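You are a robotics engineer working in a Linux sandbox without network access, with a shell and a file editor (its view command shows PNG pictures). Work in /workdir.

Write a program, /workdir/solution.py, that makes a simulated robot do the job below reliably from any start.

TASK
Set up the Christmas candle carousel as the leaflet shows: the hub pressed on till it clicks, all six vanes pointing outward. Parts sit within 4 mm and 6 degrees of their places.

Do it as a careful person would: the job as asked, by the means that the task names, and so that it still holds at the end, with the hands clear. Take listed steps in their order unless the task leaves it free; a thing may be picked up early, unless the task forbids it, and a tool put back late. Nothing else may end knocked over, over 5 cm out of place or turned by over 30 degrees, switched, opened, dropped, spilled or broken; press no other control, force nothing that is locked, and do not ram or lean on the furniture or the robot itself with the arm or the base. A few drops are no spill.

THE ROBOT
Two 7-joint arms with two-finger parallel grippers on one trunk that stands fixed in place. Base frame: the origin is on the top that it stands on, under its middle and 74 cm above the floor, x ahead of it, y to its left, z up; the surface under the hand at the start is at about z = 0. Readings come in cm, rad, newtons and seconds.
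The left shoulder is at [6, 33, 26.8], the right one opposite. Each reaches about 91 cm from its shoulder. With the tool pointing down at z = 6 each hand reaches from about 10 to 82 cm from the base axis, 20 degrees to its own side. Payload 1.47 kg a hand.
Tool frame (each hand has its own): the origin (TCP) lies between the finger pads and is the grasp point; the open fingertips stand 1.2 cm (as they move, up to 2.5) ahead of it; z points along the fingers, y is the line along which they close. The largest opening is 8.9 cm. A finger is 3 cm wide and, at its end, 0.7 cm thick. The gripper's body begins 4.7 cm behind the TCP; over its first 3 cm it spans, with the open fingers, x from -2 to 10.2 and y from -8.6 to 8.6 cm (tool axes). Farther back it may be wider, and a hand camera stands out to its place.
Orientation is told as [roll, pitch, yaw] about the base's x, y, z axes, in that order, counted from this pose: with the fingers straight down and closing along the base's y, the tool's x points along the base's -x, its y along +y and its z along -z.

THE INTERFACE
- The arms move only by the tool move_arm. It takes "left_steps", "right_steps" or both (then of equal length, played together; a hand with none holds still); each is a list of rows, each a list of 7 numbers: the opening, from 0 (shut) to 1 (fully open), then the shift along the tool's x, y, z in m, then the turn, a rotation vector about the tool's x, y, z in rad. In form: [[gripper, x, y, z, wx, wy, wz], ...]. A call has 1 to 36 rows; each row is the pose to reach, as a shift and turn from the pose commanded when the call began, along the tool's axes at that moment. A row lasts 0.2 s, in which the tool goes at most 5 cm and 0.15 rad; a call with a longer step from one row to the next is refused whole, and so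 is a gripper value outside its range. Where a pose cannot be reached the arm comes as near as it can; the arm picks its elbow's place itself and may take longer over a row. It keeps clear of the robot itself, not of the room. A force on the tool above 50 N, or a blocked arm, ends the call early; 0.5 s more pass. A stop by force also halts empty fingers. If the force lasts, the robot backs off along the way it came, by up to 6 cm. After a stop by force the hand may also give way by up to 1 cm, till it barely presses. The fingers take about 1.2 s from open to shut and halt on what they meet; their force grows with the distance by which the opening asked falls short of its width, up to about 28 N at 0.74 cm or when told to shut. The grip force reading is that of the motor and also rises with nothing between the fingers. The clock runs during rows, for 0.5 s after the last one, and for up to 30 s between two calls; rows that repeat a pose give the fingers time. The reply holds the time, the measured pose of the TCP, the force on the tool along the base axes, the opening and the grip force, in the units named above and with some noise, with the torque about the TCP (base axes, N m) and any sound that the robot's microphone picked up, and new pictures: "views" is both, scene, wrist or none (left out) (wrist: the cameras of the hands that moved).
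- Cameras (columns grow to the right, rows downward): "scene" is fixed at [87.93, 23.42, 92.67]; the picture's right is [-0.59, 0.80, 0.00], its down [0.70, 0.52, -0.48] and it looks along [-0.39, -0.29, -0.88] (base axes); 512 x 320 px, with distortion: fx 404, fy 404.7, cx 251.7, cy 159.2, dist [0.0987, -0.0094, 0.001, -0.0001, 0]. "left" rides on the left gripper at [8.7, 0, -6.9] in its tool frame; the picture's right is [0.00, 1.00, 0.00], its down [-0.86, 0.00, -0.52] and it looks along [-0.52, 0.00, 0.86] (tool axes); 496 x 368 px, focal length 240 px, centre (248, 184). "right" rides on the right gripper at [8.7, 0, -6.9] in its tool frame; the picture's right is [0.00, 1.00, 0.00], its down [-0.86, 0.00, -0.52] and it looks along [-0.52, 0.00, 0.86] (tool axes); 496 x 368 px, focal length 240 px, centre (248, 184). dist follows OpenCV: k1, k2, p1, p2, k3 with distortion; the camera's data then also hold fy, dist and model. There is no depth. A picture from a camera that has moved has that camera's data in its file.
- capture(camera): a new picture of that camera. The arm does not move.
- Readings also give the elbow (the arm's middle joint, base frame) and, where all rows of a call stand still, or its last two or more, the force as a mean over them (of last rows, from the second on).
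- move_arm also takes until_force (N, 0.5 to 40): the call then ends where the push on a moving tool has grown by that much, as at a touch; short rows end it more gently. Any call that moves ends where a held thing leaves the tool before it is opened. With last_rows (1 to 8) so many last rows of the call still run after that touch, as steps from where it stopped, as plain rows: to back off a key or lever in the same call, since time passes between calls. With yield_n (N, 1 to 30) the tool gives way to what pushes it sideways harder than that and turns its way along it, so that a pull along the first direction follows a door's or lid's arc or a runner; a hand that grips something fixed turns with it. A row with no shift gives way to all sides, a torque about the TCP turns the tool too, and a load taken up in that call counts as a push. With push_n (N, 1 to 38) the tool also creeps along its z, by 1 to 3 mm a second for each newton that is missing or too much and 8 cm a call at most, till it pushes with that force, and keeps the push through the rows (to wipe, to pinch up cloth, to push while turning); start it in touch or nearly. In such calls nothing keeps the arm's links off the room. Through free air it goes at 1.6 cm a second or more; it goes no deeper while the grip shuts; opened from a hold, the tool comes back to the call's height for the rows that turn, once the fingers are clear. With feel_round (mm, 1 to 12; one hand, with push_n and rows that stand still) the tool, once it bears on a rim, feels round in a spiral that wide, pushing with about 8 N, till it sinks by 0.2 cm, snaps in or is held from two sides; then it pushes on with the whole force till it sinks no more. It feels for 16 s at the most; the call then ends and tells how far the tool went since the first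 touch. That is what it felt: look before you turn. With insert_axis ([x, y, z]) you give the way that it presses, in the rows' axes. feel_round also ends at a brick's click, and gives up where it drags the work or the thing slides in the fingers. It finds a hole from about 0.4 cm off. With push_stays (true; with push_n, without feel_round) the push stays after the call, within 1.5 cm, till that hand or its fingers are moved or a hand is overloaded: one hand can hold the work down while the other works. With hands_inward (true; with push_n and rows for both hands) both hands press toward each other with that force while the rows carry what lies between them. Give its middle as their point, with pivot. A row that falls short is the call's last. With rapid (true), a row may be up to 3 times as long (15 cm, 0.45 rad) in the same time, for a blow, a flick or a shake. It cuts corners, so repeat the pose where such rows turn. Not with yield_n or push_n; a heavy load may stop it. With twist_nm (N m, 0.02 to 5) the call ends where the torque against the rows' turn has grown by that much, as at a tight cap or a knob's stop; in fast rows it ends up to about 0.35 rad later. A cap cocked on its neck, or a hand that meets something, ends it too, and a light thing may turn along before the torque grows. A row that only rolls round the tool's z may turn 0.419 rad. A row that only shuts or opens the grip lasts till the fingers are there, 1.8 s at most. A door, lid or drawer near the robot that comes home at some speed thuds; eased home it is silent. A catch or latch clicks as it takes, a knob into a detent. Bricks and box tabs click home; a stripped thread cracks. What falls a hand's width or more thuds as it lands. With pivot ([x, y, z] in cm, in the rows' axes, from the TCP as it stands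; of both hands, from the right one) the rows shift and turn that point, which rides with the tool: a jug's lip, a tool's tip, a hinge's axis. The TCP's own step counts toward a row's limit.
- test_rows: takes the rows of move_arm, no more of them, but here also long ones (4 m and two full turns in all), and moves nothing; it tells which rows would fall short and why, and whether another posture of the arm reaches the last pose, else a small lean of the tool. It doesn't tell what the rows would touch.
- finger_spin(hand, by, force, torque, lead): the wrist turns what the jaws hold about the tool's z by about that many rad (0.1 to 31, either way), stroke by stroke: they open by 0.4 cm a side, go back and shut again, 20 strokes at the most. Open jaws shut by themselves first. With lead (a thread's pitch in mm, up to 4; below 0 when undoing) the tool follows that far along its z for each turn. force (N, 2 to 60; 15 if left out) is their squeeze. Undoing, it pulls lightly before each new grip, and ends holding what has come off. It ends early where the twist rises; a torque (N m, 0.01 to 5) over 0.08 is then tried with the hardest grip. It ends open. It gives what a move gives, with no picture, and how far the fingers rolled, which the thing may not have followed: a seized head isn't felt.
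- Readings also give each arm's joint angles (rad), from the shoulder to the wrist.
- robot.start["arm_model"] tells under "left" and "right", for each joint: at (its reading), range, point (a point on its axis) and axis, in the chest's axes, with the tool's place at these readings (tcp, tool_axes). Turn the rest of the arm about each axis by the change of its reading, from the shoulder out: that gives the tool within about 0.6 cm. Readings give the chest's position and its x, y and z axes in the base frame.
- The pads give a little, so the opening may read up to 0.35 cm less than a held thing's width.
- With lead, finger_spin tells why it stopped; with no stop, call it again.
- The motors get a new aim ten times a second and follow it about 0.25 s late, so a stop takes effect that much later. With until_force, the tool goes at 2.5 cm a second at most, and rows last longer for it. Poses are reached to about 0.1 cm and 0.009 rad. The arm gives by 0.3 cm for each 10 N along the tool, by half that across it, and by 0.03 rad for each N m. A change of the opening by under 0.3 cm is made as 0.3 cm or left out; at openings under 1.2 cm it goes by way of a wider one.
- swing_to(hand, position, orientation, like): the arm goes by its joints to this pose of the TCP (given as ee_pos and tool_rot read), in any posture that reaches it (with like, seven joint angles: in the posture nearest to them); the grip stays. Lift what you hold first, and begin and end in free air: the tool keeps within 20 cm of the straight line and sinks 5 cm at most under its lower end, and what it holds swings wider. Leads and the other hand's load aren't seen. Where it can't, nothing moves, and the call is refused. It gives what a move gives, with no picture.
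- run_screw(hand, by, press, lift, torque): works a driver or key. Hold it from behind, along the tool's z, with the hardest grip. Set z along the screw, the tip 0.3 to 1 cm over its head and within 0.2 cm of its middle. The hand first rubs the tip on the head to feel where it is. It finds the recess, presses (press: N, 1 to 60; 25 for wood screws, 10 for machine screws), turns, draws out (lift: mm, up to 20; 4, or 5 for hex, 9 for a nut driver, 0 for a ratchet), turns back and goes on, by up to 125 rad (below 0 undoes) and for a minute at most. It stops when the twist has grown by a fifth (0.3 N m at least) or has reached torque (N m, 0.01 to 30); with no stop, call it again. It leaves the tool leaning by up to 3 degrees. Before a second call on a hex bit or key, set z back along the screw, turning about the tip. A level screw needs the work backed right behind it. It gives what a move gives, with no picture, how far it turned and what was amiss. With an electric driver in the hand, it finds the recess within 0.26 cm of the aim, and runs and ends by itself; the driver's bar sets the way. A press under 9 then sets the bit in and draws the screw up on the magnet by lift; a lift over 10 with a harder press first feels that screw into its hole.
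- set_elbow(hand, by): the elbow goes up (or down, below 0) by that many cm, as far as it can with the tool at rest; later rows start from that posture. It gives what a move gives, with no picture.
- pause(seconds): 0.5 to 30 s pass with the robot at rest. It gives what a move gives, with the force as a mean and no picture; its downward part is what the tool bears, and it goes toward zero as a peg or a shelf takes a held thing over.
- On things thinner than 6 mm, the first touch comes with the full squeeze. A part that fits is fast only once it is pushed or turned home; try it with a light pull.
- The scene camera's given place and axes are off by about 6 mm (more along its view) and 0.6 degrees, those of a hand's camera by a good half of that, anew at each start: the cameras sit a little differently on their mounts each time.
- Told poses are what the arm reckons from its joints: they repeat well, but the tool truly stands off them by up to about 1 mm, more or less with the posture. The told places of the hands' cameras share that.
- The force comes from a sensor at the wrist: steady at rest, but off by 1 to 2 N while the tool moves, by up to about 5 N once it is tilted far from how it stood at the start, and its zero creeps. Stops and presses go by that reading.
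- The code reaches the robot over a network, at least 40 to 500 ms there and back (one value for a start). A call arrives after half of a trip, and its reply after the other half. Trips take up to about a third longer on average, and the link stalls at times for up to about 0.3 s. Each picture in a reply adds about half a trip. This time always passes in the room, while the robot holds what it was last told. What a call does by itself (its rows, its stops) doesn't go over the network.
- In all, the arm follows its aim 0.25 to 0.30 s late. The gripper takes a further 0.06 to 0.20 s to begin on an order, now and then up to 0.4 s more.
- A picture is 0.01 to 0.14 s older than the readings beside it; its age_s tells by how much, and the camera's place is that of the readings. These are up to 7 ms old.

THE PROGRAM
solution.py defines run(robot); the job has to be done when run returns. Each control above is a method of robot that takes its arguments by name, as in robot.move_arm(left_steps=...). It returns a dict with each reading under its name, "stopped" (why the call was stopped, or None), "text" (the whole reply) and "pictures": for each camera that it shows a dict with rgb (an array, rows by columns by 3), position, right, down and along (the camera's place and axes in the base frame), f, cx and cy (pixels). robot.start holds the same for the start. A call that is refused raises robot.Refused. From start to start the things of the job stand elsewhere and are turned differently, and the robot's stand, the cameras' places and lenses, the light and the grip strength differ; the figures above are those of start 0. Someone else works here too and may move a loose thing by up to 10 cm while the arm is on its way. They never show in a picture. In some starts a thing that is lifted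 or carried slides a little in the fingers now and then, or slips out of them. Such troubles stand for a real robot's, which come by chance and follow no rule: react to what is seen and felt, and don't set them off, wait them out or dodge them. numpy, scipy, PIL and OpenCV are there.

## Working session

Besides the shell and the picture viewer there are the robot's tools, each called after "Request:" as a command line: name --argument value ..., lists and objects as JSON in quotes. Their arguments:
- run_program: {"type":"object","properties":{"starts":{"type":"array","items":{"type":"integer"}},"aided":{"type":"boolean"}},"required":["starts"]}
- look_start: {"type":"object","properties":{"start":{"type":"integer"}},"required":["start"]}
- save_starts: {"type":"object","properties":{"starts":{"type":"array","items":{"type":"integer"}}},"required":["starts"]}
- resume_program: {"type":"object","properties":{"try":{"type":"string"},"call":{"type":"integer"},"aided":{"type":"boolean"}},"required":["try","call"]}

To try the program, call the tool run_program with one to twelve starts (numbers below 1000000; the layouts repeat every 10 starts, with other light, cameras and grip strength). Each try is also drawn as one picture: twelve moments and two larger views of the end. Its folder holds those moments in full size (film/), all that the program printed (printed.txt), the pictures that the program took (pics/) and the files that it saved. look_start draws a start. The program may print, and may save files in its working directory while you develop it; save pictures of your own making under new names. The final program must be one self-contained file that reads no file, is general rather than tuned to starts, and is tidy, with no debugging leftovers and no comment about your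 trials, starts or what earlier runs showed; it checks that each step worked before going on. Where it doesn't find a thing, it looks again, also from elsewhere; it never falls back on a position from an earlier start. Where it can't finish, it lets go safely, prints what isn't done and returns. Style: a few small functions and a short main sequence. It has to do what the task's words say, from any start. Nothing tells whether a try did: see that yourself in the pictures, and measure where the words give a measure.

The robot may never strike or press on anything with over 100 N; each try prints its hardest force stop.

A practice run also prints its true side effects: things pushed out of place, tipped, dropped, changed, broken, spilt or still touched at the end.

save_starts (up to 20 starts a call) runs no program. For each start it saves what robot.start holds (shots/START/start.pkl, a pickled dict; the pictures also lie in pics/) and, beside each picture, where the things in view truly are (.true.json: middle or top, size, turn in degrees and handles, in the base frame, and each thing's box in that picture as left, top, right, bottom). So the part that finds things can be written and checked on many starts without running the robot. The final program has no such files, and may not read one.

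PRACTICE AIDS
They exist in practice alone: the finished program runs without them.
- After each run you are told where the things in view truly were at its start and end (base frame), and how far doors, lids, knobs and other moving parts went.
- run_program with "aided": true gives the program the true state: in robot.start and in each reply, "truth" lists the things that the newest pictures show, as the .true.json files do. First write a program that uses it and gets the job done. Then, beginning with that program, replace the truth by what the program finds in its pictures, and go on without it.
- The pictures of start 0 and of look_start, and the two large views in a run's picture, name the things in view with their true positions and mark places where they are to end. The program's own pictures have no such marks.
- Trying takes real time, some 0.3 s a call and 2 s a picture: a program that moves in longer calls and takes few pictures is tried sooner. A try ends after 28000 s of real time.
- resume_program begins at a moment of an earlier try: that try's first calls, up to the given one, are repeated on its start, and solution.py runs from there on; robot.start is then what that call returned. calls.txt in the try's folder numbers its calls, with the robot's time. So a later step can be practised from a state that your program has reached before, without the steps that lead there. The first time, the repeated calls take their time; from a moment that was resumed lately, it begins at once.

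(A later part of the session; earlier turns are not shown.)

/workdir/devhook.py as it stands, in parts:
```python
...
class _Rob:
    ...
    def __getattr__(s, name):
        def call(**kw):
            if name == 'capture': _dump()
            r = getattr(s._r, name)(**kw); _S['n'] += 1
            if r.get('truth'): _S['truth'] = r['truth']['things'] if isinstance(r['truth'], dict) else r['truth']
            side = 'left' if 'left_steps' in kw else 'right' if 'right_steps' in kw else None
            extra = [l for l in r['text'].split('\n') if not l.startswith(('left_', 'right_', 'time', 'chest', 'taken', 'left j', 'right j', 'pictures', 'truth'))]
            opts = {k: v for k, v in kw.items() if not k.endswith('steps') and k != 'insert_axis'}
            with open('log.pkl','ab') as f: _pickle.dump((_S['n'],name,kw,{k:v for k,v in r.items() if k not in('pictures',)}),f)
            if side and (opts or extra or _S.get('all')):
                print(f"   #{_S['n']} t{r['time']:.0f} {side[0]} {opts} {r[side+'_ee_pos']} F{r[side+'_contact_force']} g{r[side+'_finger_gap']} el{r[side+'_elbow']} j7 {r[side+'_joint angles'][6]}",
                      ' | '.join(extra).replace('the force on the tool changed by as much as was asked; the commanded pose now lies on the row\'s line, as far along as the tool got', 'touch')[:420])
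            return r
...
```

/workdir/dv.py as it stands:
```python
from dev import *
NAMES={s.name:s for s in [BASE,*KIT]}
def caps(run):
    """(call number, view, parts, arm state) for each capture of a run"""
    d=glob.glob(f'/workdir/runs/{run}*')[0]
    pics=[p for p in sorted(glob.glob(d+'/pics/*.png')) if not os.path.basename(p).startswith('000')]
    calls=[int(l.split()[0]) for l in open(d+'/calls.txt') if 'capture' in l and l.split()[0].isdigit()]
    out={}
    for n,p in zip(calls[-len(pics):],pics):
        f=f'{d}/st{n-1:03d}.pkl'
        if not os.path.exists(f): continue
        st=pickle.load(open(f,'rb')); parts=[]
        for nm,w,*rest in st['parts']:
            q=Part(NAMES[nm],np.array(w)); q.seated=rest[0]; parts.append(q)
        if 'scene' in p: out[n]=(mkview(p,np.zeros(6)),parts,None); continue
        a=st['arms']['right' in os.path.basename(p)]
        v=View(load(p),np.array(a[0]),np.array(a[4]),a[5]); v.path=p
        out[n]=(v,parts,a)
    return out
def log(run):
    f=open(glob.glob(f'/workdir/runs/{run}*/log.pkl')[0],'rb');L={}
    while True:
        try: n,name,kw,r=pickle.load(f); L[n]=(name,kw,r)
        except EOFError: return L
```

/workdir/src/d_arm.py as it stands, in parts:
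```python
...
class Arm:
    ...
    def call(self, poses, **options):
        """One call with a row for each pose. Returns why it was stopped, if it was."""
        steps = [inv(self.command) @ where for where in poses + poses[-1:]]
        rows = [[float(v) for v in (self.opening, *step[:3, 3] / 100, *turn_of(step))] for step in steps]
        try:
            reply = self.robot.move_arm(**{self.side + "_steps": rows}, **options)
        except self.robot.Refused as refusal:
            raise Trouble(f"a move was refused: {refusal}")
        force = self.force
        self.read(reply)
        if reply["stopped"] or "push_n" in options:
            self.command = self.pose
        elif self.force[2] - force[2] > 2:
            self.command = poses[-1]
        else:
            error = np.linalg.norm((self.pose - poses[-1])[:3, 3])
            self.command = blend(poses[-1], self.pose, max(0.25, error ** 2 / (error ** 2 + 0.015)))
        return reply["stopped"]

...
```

```bash
cd /workdir; cut -c1-250 runs/012_start1/printed.txt | head -70; python3 - <<'E'
from dv import *
L=log('012_start1')
for n in range(345,352):
    if n in L and L[n][0]=='move_arm': print(n,len(L[n][1]['right_steps']),np.round(L[n][1]['right_steps'][-1],3),L[n][2]['text'].replace('\n',' | ')[280:1100] if n==348 else (L[n][2]['right_ee_pos'],L[n][2]['right_tool_rot'],L[n][2]['right_contact_force'],L[n][2]['right_joint angles']))
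E
```

```text
PICK #268 vane right [ 43.29 -43.01   2.3 ] yaw-90.2 tilt[0. 0.]
  #270 fit vane [ 43.35 -43.     2.3 ] yaw-90.0 tilt[0. 0.] moved[-0.    0.06  0.  ] [0.  0.  0.2] share 0.73 TRUE-est [-0.06  0.03  0.  ] yaw-90.0 tilt0
   #272 t551 r {'until_force': 6} [43.33, -44.53, 6.39] F[-0.2, -0.2, 0.1] g2.97 el[12.41, -34.8, 55.8] j7 1.265 
  #276 fit hub [ 51.97 -13.43  19.01] yaw89.5 tilt[-0.4 -0.4] moved[ 0.15  0.   -0.03] [-0.4 -0.4 -0.2] share 0.84
  #276 fit vane [48.81 -7.84 24.11] yaw29.6 tilt[-0.4  0.4] moved[ 0.14 -0.02  0.  ] [-0.8 -0.1 -0. ] share 0.62 TRUE-est [-0.16 -0.1  -0.03] yaw30.0 tilt2
   #278 t567 r {'until_force': 7} [55.44, -11.5, 23.77] F[0.0, 0.3, 3.2] g1.2 el[17.1, -29.51, 54.2] j7 -0.084 
  release #279 at [ 54.24 -12.12  19.67] yaw29.6 tilt[-0.1 -0.3]
  #282 fit vane [ 54.25 -12.12  19.66] yaw29.0 tilt[0.3 0.5] moved[ 0.01 -0.   -0.01] [-0.5  0.8 -0.6] share 0.52 TRUE-est [-0.14 -0.08 -0.21] yaw30.0 tilt3
PICK #282 vane right [ 43.39 -29.98   2.3 ] yaw-90.3 tilt[0. 0.]
  #284 fit vane [ 43.34 -29.96   2.3 ] yaw-90.2 tilt[0. 0.] moved[-0.03 -0.05  0.  ] [0.  0.  0.1] share 0.82 TRUE-est [-0.02 -0.01  0.  ] yaw-90.0 tilt0
   #286 t579 r {'until_force': 6} [43.37, -31.5, 6.37] F[0.0, -0.2, -0.1] g2.81 el[11.18, -32.79, 56.1] j7 -1.532 
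  #290 fit hub [ 51.89 -13.44  19.06] yaw89.9 tilt[-0.7 -0. ] moved[-0.01  0.08  0.05] [-0.3  0.3  0.5] share 0.77
  #290 fit vane [ 54.25 -14.73  24.12] yaw-30.5 tilt[-0.4 -0.4] moved[0.07 0.04 0.08] [ 0.1 -0.2 -0. ] share 0.81 TRUE-est [-0.06 -0.05 -0.04] yaw-31.0 tilt0
   #292 t593 r {'until_force': 7} [55.38, -15.53, 23.75] F[-0.2, -0.7, 3.3] g1.2 el[15.59, -30.1, 54.81] j7 -2.26 
  release #293 at [ 54.16 -14.75  19.73] yaw-30.0 tilt[-0.8 -0. ]
  #296 fit vane [ 54.19 -14.72  19.68] yaw-30.4 tilt[ 0.6 -0.7] moved[ 0.01  0.04 -0.06] [-0.2  1.5 -0.4] share 0.72 TRUE-est [-0.03 -0.07 -0.2 ] yaw-30.0 tilt3
PICK #296 vane right [ 53.38 -43.01   2.3 ] yaw-90.5 tilt[0. 0.]
  #298 fit vane [ 53.36 -42.97   2.3 ] yaw-90.2 tilt[0. 0.] moved[-0.04 -0.02  0.  ] [0.  0.  0.3] share 0.75 TRUE-est [-0.05  0.    0.  ] yaw-90.0 tilt0
   #300 t606 r {'until_force': 6} [53.38, -44.51, 6.41] F[-0.1, -0.4, 0.0] g2.81 el[19.72, -35.01, 53.11] j7 -1.862 
  #305 fit hub [ 51.98 -13.52  19.06] yaw89.6 tilt[-0.3  0.3] moved[-0.08 -0.09 -0.  ] [ 0.4  0.3 -0.4] share 0.83
  #305 fit vane [ 51.92 -10.79  24.02] yaw90.0 tilt[-1.3  0. ] moved[ 0.04 -0.05  0.04] [-0.4 -0.1  0. ] share 0.64 TRUE-est [-0.08 -0.04 -0.02] yaw90.0 tilt1
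   #307 t624 r {'until_force': 7} [51.93, -9.39, 23.78] F[-0.5, -0.2, 3.3] g1.2 el[14.7, -28.79, 54.99] j7 2.068 
  release #308 at [ 51.91 -10.94  19.74] yaw89.5 tilt[-0.3  0.3]
  #311 fit vane [ 51.96 -10.91  19.71] yaw89.7 tilt[-0.2  1.7] moved[ 0.03 -0.05 -0.02] [0.1 1.4 0.2] share 0.75 TRUE-est [-0.08 -0.07 -0.16] yaw90.0 tilt3
PICK #311 vane right [ 63.33 -43.04   2.3 ] yaw-89.9 tilt[0. 0.]
  #314 fit vane [ 63.34 -42.97   2.3 ] yaw-90.0 tilt[0. 0.] moved[-0.07  0.01  0.  ] [ 0.   0.  -0.1] share 0.76 TRUE-est [-0.04 -0.    0.  ] yaw-90.0 tilt0
   #316 t640 r {'until_force': 6} [63.38, -44.49, 6.4] F[0.0, -0.3, 0.1] g2.81 el[26.01, -37.3, 48.4] j7 -1.752 
  #320 fit hub [ 51.96 -13.48  18.99] yaw89.3 tilt[-0.4 -0.3] moved[ 0.04  0.01 -0.07] [-0.2 -0.7 -0.2] share 0.78
  #320 fit vane [ 51.91 -16.14  24.1 ] yaw-90.0 tilt[-0.2  0.4] moved[0.01 0.02 0.03] [ 0.1 -0.1  0. ] share 0.78 TRUE-est [-0.01 -0.04 -0.03] yaw-90.0 tilt1
   #322 t654 r {'until_force': 7} [51.91, -17.65, 23.79] F[-0.7, -1.2, 5.0] g1.2 el[11.9, -31.3, 55.9] j7 -1.236 
  release #323 at [ 51.91 -16.09  19.72] yaw-90.5 tilt[-0.7 -0.3]
  #326 fit vane [ 51.94 -16.08  19.69] yaw-90.5 tilt[-0.6 -1. ] moved[-0.01  0.03 -0.02] [-0.1  0.7  0.1] share 0.51 TRUE-est [ 0.02 -0.06 -0.21] yaw-90.0 tilt3
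PICK #326 vane right [ 63.36 -30.     2.3 ] yaw-90.0 tilt[0. 0.]
  #329 fit vane [ 63.4  -30.01   2.3 ] yaw-90.2 tilt[0. 0.] moved[0.01 0.04 0.  ] [ 0.   0.  -0.3] share 0.73 TRUE-est [-0.08  0.04  0.  ] yaw-90.0 tilt0
   #331 t670 r {'until_force': 6} [63.42, -31.5, 6.41] F[-0.1, -0.2, -0.2] g2.81 el[25.6, -31.4, 49.1] j7 1.559 
  #336 fit hub [ 51.99 -13.45  19.02] yaw89.1 tilt[-1.2 -0.2] moved[ 0.04 -0.02  0.03] [-0.7  0.1 -0.2] share 0.73
  #336 fit vane [ 48.73 -18.95  23.94] yaw149.2 tilt[-1.3 -1.7] moved[ 0.02 -0.12 -0.06] [-1.6  0.1  0. ] share 0.48 TRUE-est [ 0.01 -0.13 -0.12] yaw149.0 tilt3
   #338 t688 r {'until_force': 7} [48.44, -11.38, 25.09] F[-0.1, -0.6, 0.6] g1.2 el[11.02, -30.48, 55.99] j7 -2.112 stopped in row 12 (right hand): touch
  #341 fit hub [ 51.99 -13.45  19.03] yaw89.6 tilt[-1.4 -0.1] moved[-0.01  0.    0.02] [-0.2  0.2  0.5] share 0.76
  #341 fit vane [ 48.61 -19.    23.84] yaw149.1 tilt[-1.8 -0.9] moved[-0.01 -0.03 -0.03] [-0.9  0.1 -0. ] share 0.55 TRUE-est [ 0.04 -0.11 -0.14] yaw149.0 tilt3
   #343 t698 r {'until_force': 7} [48.34, -11.28, 23.84] F[-1.6, 0.6, 4.8] g1.2 el[11.38, -30.4, 55.99] j7 -2.108 
  release #344 at [ 49.66 -12.18  19.68] yaw149.7 tilt[-1.4  0. ]
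  #347 fit vane [ 49.66 -12.15  19.63] yaw149.5 tilt[-2.1  0.1] moved[ 0.02 -0.02 -0.05] [-0.3  0.6 -0.1] share 0.64 TRUE-est [ 0.02 -0.15 -0.07] yaw150.0 tilt3
PICK #347 vane right [ 53.44 -29.98   2.3 ] yaw-90.5 tilt[0. 0.]
the right arm does not reach
PICK #348 vane right [ 53.44 -29.98   2.3 ] yaw-90.5 tilt[0. 0.]
the right arm does not reach
PICK #349 vane right [ 53.44 -29.98   2.3 ] yaw-90.5 tilt[0. 0.]
the right arm does not reach
PICK #350 vane right [ 53.44 -29.98   2.3 ] yaw-90.5 tilt[0. 0.]
the right arm does not reach
Traceback (most recent call last):
  File "solution.py", line 990, in run
    try: _main(b)
         ~~~~~^^^
  File "solution.py", line 995, in _main
    assemble(b)
    ~~~~~~~~^^^
  File "solution.py", line 895, in assemble
    install(bench, VANE, hub, hole @ seat_at(VANE, 0, 0, 2.0))
    ~~~~~~~^^^^^^^^^^^^^^^^^^^^^^^^^^^^^^^^^^^^^^^^^^^^^^^^^^^
  File "solution.py", line 985, in install
    return _install(bench,shape,host,seat)
  File "solution.py", line 867, in install
    insert(bench, arm, host, goal)
    ~~~~~~^^^^^^^^^^^^^^^^^^^^^^^^
345 2 [ 0.315 -0.     0.     0.     0.    -0.     0.   ] ([48.31, -11.41, 23.85], [-0.031, -0.016, -0.529], [-0.2, -0.4, 0.0], [0.227, 0.026, 0.262, 1.976, -0.04, 1.159, -2.108])
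346 8 [ 0.315 -0.001 -0.002 -0.06   0.001 -0.    -0.   ] ([48.32, -11.4, 29.89], [-0.031, -0.016, -0.529], [0.0, -0.3, -0.2], [0.225, 0.0, 0.26, 1.833, -0.03, 1.326, -2.119])
348 18 [ 0.315 -0.143 -0.142  0.181 -0.02   0.031  1.05 ] 9, -0.19] | left_elbow: [2.0, 34.3, 56.3] | right_ee_pos: [53.89, -31.76, 13.35] | right_tool_rot: [0.009, 0.058, -1.587] | right_contact_force: [0.6, -6.5, 15.1] | right_wrist_torque: [1.89, 0.2, 0.02] | right_finger_gap: 2.81 | right_grip_force: 0.0 | right_joint angles: [-0.03, 0.145, 0.035, 2.157, 0.072, 0.833, -1.599] | right_elbow: [15.4, -33.11, 55.0] | right joints allow a turn about the tool's z of: [4.712, -1.571] | chest position: [-0.01, -0.02, 26.81] | chest axes: [[1.0, 0.0, 0.0003], [0.0, 1.0, -0.0001], [-0.0003, 0.0001, 1.0]]
349 8 [ 0.315  0.     0.     0.    -0.    -0.     0.   ] ([53.87, -31.73, 13.48], [0.011, 0.061, -1.587], [0.6, -6.8, 16.2], [-0.037, 0.141, 0.04, 2.159, 0.075, 0.833, -1.6])
350 8 [ 0.315  0.002 -0.005  0.011  0.011 -0.06  -0.008] ([54.19, -31.73, 14.14], [0.031, 0.054, -1.578], [-2.2, -7.4, 42.1], [-0.054, 0.127, 0.063, 2.161, 0.061, 0.824, -1.595])
351 8 [ 0.315  0.     0.     0.    -0.    -0.    -0.   ] ([54.22, -31.8, 14.14], [0.03, 0.054, -1.576], [-2.1, -8.2, 41.0], [-0.061, 0.131, 0.068, 2.157, 0.061, 0.826, -1.599])
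```

View /workdir/runs/012_start1/film.png

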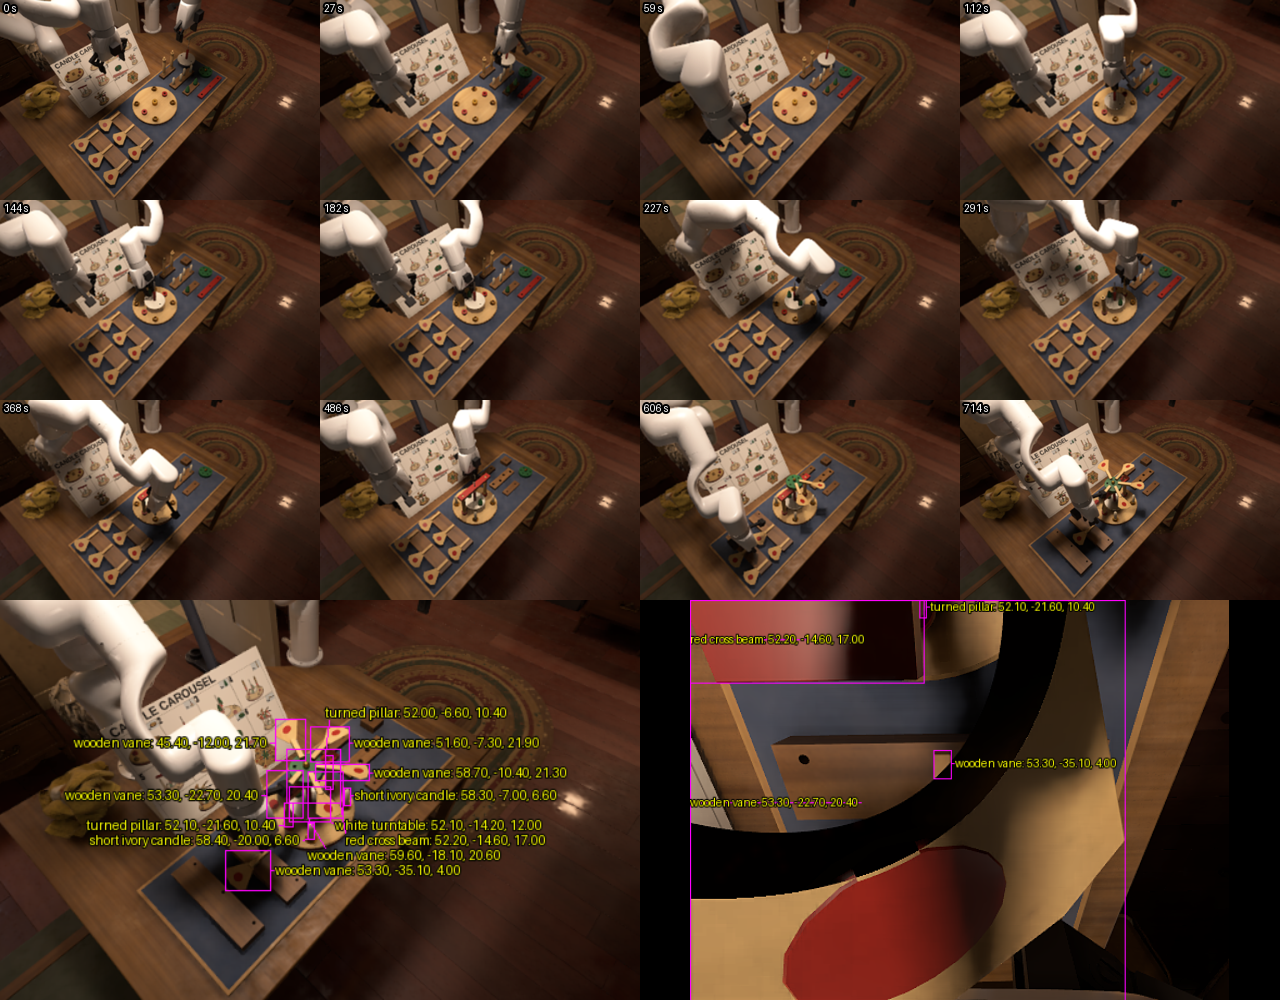

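```bash
cd /workdir && ls && wc -l src/*.py && cat build.sh && cat src/a_geom.py src/b_parts.py
```

```text
__pycache__
build.sh
dev.py
devhook.py
dv.py
explib.py
extra.py
fake.py
m1.py
m2.py
m3.py
m4.py
m5.py
mkresume.py
pics
resume.py
runs
shots
solution.py
src
start0
t_find.py
t_leaf.py
t_survey.py
tools.py
v
   81 src/a_geom.py
  129 src/b_parts.py
  225 src/c_fit.py
  185 src/d_arm.py
  287 src/e_job.py
  907 total
#!/bin/bash
cd /workdir; cat src/*.py > solution.py; for f in "$@"; do cat $f >> solution.py; done; python3 -m py_compile solution.py && wc -l solution.py
"""Assembles the candle carousel in the leaflet's order.

Lengths are in cm. A pose is a 4 x 4 matrix. Parts are found by colour, measured by fitting
their outlines to the hand cameras' pictures, and seated by touch.
"""
from itertools import product

import cv2
import numpy as np
from scipy.spatial import ConvexHull
from scipy.spatial.transform import Rotation

rad = np.radians
TURN = 2 * np.pi


# ---------------------------------------------------------------- poses

def pose(at=(0, 0, 0), turn=(0, 0, 0)):
    """Pose from a position and a rotation vector."""
    matrix = np.eye(4)
    matrix[:3, :3] = Rotation.from_rotvec(turn).as_matrix()
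    matrix[:3, 3] = at
    return matrix


def upright(at, yaw=0.0):
    return pose(at, (0, 0, yaw))


def shift(x=0.0, y=0.0, z=0.0):
    return pose((x, y, z))


def tool_pose(at, yaw, pitch=0.0, roll=0.0):
    """Pose of a tool, from the angles that the robot reports."""
    return pose(at, Rotation.from_euler("xyz", [roll, pitch, yaw]).as_rotvec()) @ np.diag([-1.0, 1, -1, 1])


def inv(matrix):
    return np.linalg.inv(matrix)


def apply(matrix, points):
    return np.asarray(points, float) @ matrix[:3, :3].T + matrix[:3, 3]


def turn_of(matrix):
    return Rotation.from_matrix(matrix[:3, :3]).as_rotvec()


def yaw_of(matrix):
    return np.arctan2(matrix[1, 0], matrix[0, 0])


def lean_of(matrix):
    return np.arccos(np.clip(matrix[2, 2], -1, 1))


def wrap(angle, period=TURN):
    return (angle + period / 2) % period - period / 2


def ring(radius, z, x=0.0, y=0.0, count=32):
    angle = np.arange(count) * TURN / count
    return np.column_stack([x + radius * np.cos(angle), y + radius * np.sin(angle), np.full(count, float(z))])


def lathe(*profile, x=0.0, y=0.0):
    """Corners of a round convex solid, from (radius, height) pairs."""
    return np.vstack([ring(radius, z, x, y, 48 if radius > 3 else 20) for radius, z in profile])


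def oblong(xs, ys, z):
    return np.array([(xs[0], ys[0], z), (xs[1], ys[0], z), (xs[1], ys[1], z), (xs[0], ys[1], z)], float)


def block(xs, ys, zs):
    return np.vstack([oblong(xs, ys, z) for z in zs])


# ---------------------------------------------------------------- the parts

# Lower and upper bounds of log(red / green) and log(green / blue).
COLOURS = {"wood": ((0.18, 0.40), (0.50, 0.80)), "mat": ((-0.20, -0.30), (0.12, 0.08)),
           "red": ((0.52, -0.20), (2.50, 0.90)), "green": ((-2.00, 0.20), (-0.05, 2.00)),
           "ivory": ((0.08, 0.14), (0.32, 0.38))}


class Solid:
    """A convex body that shows an outline and hides what lies behind it."""

    def __init__(self, corners):
        self.corners = corners
        self.planes = np.unique(ConvexHull(corners).equations.round(5), axis=0)

    def hides(self, eye, points, margin=-0.04):
        height = self.planes[:, :3] @ eye + self.planes[:, 3] - margin
        slope = (points - eye) @ self.planes[:, :3].T
        crossing = -height / np.where(np.abs(slope) < 1e-9, 1e-9, slope)
        enter = np.where(slope < 0, crossing, 0).max(axis=1)
        leave = np.where(slope >= 0, crossing, 1).min(axis=1)
        return enter < np.minimum(leave, 1)


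class Shape:
    """A kind of part, with its origin at its foot.

    marks: rims and holes on its faces. probes: (colour, least share, points) by which it is searched for.
    period: the turn after which it looks the same, 0 if it is round. rest: height of its foot in the kit.
    grip, width, lean: where the TCP goes, the width there, and the tool's pitch.
    depth: how far it goes into or over its seat.
    """

    def __init__(self, name, solids, marks, probes, period, rest, spacing, step=0.3,
                 grip=None, width=0.0, lean=0.0, depth=0.0, holes=()):
        self.name, self.solids, self.marks = name, [Solid(corners) for corners in solids], marks
        self.probes, self.period, self.rest, self.spacing, self.step = probes, period, rest, spacing, step
        self.grip, self.width, self.lean, self.depth, self.holes = grip, width, lean, depth, holes
        self.points = surface_points(self.solids)
        self.height = self.points[:, 2].max()

    def flat(self, slide, turn):
        """Spreads for a part that stands level."""
        return slide, slide, 0, 0, 0, turn if self.period else 0

    def free(self, slide, rise, tilt, turn):
        return slide, slide, rise, tilt, tilt, turn if self.period else 0


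def surface_points(solids):
    """Corners, with points between them on the solids that have few."""
    clouds = [solid.corners for solid in solids]
    between = [(part * cloud[:, None] + (1 - part) * cloud).reshape(-1, 3)
               for cloud in clouds if len(cloud) <= 16 for part in (0.1, 0.2, 0.3, 0.4, 0.5)]
    return np.unique(np.vstack(clouds + between).round(1), axis=0)


def on_axis(*heights):
    return [(0, 0, z) for z in heights]


ON_MAT = ("mat", 0.2, ring(5, 0, count=12))
SOCKETS = [(0, -7.5), (0, 7.5)]
CUPS = [(x, y) for x in (6.5, -6.5) for y in (-6.5, 6.5)]
BASE = Shape(
    "base",
    [lathe((11.53, 0.2), (11.53, 1.7), (11.25, 2.1)), lathe((1.38, 2.1), (1.38, 4.3))]
    + [lathe((1.38, 2.1), (1.38, 3.47), x=x, y=y) for x, y in SOCKETS]
    + [lathe((r, low), (r, high), x=x, y=y) for x, y in CUPS for r, low, high in ((1.59, 2.1, 2.3), (0.95, 2.3, 3.66))],
    [ring(1.38, 4.3), ring(0.38, 4.3, count=12)] + [ring(r, 3.47, x, y, 16) for x, y in SOCKETS for r in (1.38, 0.53)],
    [("red", 0.3, [(dx, y, 3.4) for _, y in SOCKETS for dx in (-1, 1)]),
     ("wood", 0.6, ring(10, 2.1, count=6)), ("mat", 0.4, ring(13, 0, count=12))],
    period=np.pi, rest=1.0, spacing=10, step=0.6)

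TREE_HOLES = [(3.56, 0), (-3.56, 0)]
TURNTABLE = Shape(
    "turntable",
    [lathe((5.2, 2.22), (5.2, 3.15)), lathe((0.65, 3.15), (0.65, 9.95), (0.4, 10.3)),
     lathe((0.3, 10.3), (0.3, 17.2), (0.2, 17.4)), lathe((0.2, 0), (0.3, 0.2), (0.3, 2.22))],
    [ring(5.2, 3.15, count=48)] + [ring(0.36, 3.15, x, y, 12) for x, y in TREE_HOLES],
    [("red", 0.5, on_axis(6, 8.5)), ("ivory", 0.5, ring(4.4, 3.15, count=8))],
    period=np.pi, rest=1.3, spacing=6, grip=(0, 0, 15.0), width=0.6, depth=2.2,
    holes=[(x, y, 3.15) for x, y in TREE_HOLES])

TREE = Shape(
    "tree",
    [lathe((1.19, 0.82), (1.19, 2.0)), lathe((1.22, 2.0), (0.77, 3.05)), lathe((1.03, 3.05), (0.52, 4.2)),
     lathe((0.77, 4.2), (0.05, 5.82)), lathe((0.25, 0), (0.32, 0.15), (0.32, 0.82))], [],
    [("green", 0.7, on_axis(1.5, 2.5, 3.5, 4.5)), ON_MAT],
    period=0, rest=1.4, spacing=2.4, grip=(-0.5, 0, 3.85), width=2.4, lean=rad(-22), depth=0.82)

PILLAR = Shape(
    "pillar",
    [lathe((0.4, 0), (0.5, 0.2), (0.5, 1.3)), lathe((0.89, 1.3), (0.89, 2.3)), lathe((0.87, 3.2), (0.87, 11)),
     lathe((0.89, 12.2), (0.89, 13.1)), lathe((0.5, 13.1), (0.5, 14.25), (0.35, 14.5))], [ring(0.89, 13.1, count=16)],
    [("wood", 0.75, on_axis(3, 6, 9, 11, 13)), ON_MAT],
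    period=0, rest=1.4, spacing=3, grip=(0, 0, 12.3), width=1.8, depth=1.3)

BEAM = Shape(
    "beam", [block((-9.5, 9.5), (-1.4, 1.4), (0, 1.4))],
    [oblong((-9.5, 9.5), (-1.4, 1.4), 1.4)] + [ring(r, 1.4, x, 0, 12) for r, x in ((0.52, -7.5), (0.35, 0), (0.52, 7.5))],
    [("red", 0.6, [(-8.6, 0, 1.4), (8.6, 0, 1.4)]), ("red", 0.6, [(x, 0, 1.4) for x in (-5.5, -2, 2, 5.5)])],
    period=np.pi, rest=1.0, spacing=4, step=0.5, grip=(0, 0, 2.8), width=2.8, depth=4.2)

CANDLE = Shape(
    "candle", [lathe((0.6, 0), (0.69, 0.15), (0.69, 6.48), (0.2, 7.22))], [],
    [("ivory", 0.6, on_axis(3, 4.2, 5.4, 6.5)), ON_MAT],
    period=0, rest=1.0, spacing=2, grip=(-0.4, 0, 6.2), width=1.4, lean=rad(-12), depth=1.65)

VANE_HOLES = [upright((0, 0, 0), k * TURN / 6) @ shift(2.6) for k in range(6)]
HUB = Shape(
    "hub", [lathe((3.75, 0), (3.75, 2)), lathe((0.73, 2), (0.73, 3.17), (0.33, 3.78))],
    [ring(3.75, 2, count=48)] + [apply(hole, oblong((-0.365, 0.365), (-0.365, 0.365), 2)) for hole in VANE_HOLES],
    [("green", 0.6, ring(3.3, 2, count=6))],
    period=TURN / 6, rest=1.0, spacing=5, step=0.4, grip=(0, 0, 2.6), width=7.5, depth=1.5,
    holes=[apply(hole, (0, 0, 2)) for hole in VANE_HOLES])

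BLADE = pose((0, 0, 1.87), (-0.42, 0, 0))
BLADE_EDGE = [(4.82, 0.87), (9.12, 3.3), (10.35, 2.14), (10.85, 0.2)]
VANE = Shape(
    "vane",
    [block((-0.34, 0.34), (-0.34, 0.34), (0, 1.32)), block((-0.57, 5.12), (-0.58, 0.58), (1.32, 2.48)),
     apply(BLADE, [(x, side * y, z) for x, y in BLADE_EDGE for side in (-1, 1) for z in (-0.12, 0.15)])],
    [oblong((-0.57, 5.12), (-0.58, 0.58), 2.48), apply(BLADE, ring(1.03, 0.15, 8.58, 0, 20))],
    [("red", 0.5, apply(BLADE, [(8.58, 0, 0.15)])),
     ("wood", 0.8, np.vstack([apply(BLADE, ring(1.7, 0.15, 8.5, 0, 6)), [(x, 0, 2.48) for x in (0, 2, 4, 5.5)]]))],
    period=TURN, rest=2.3, spacing=5, step=0.4, grip=(1.5, 0, 4.1), width=1.2, depth=1.32)
```

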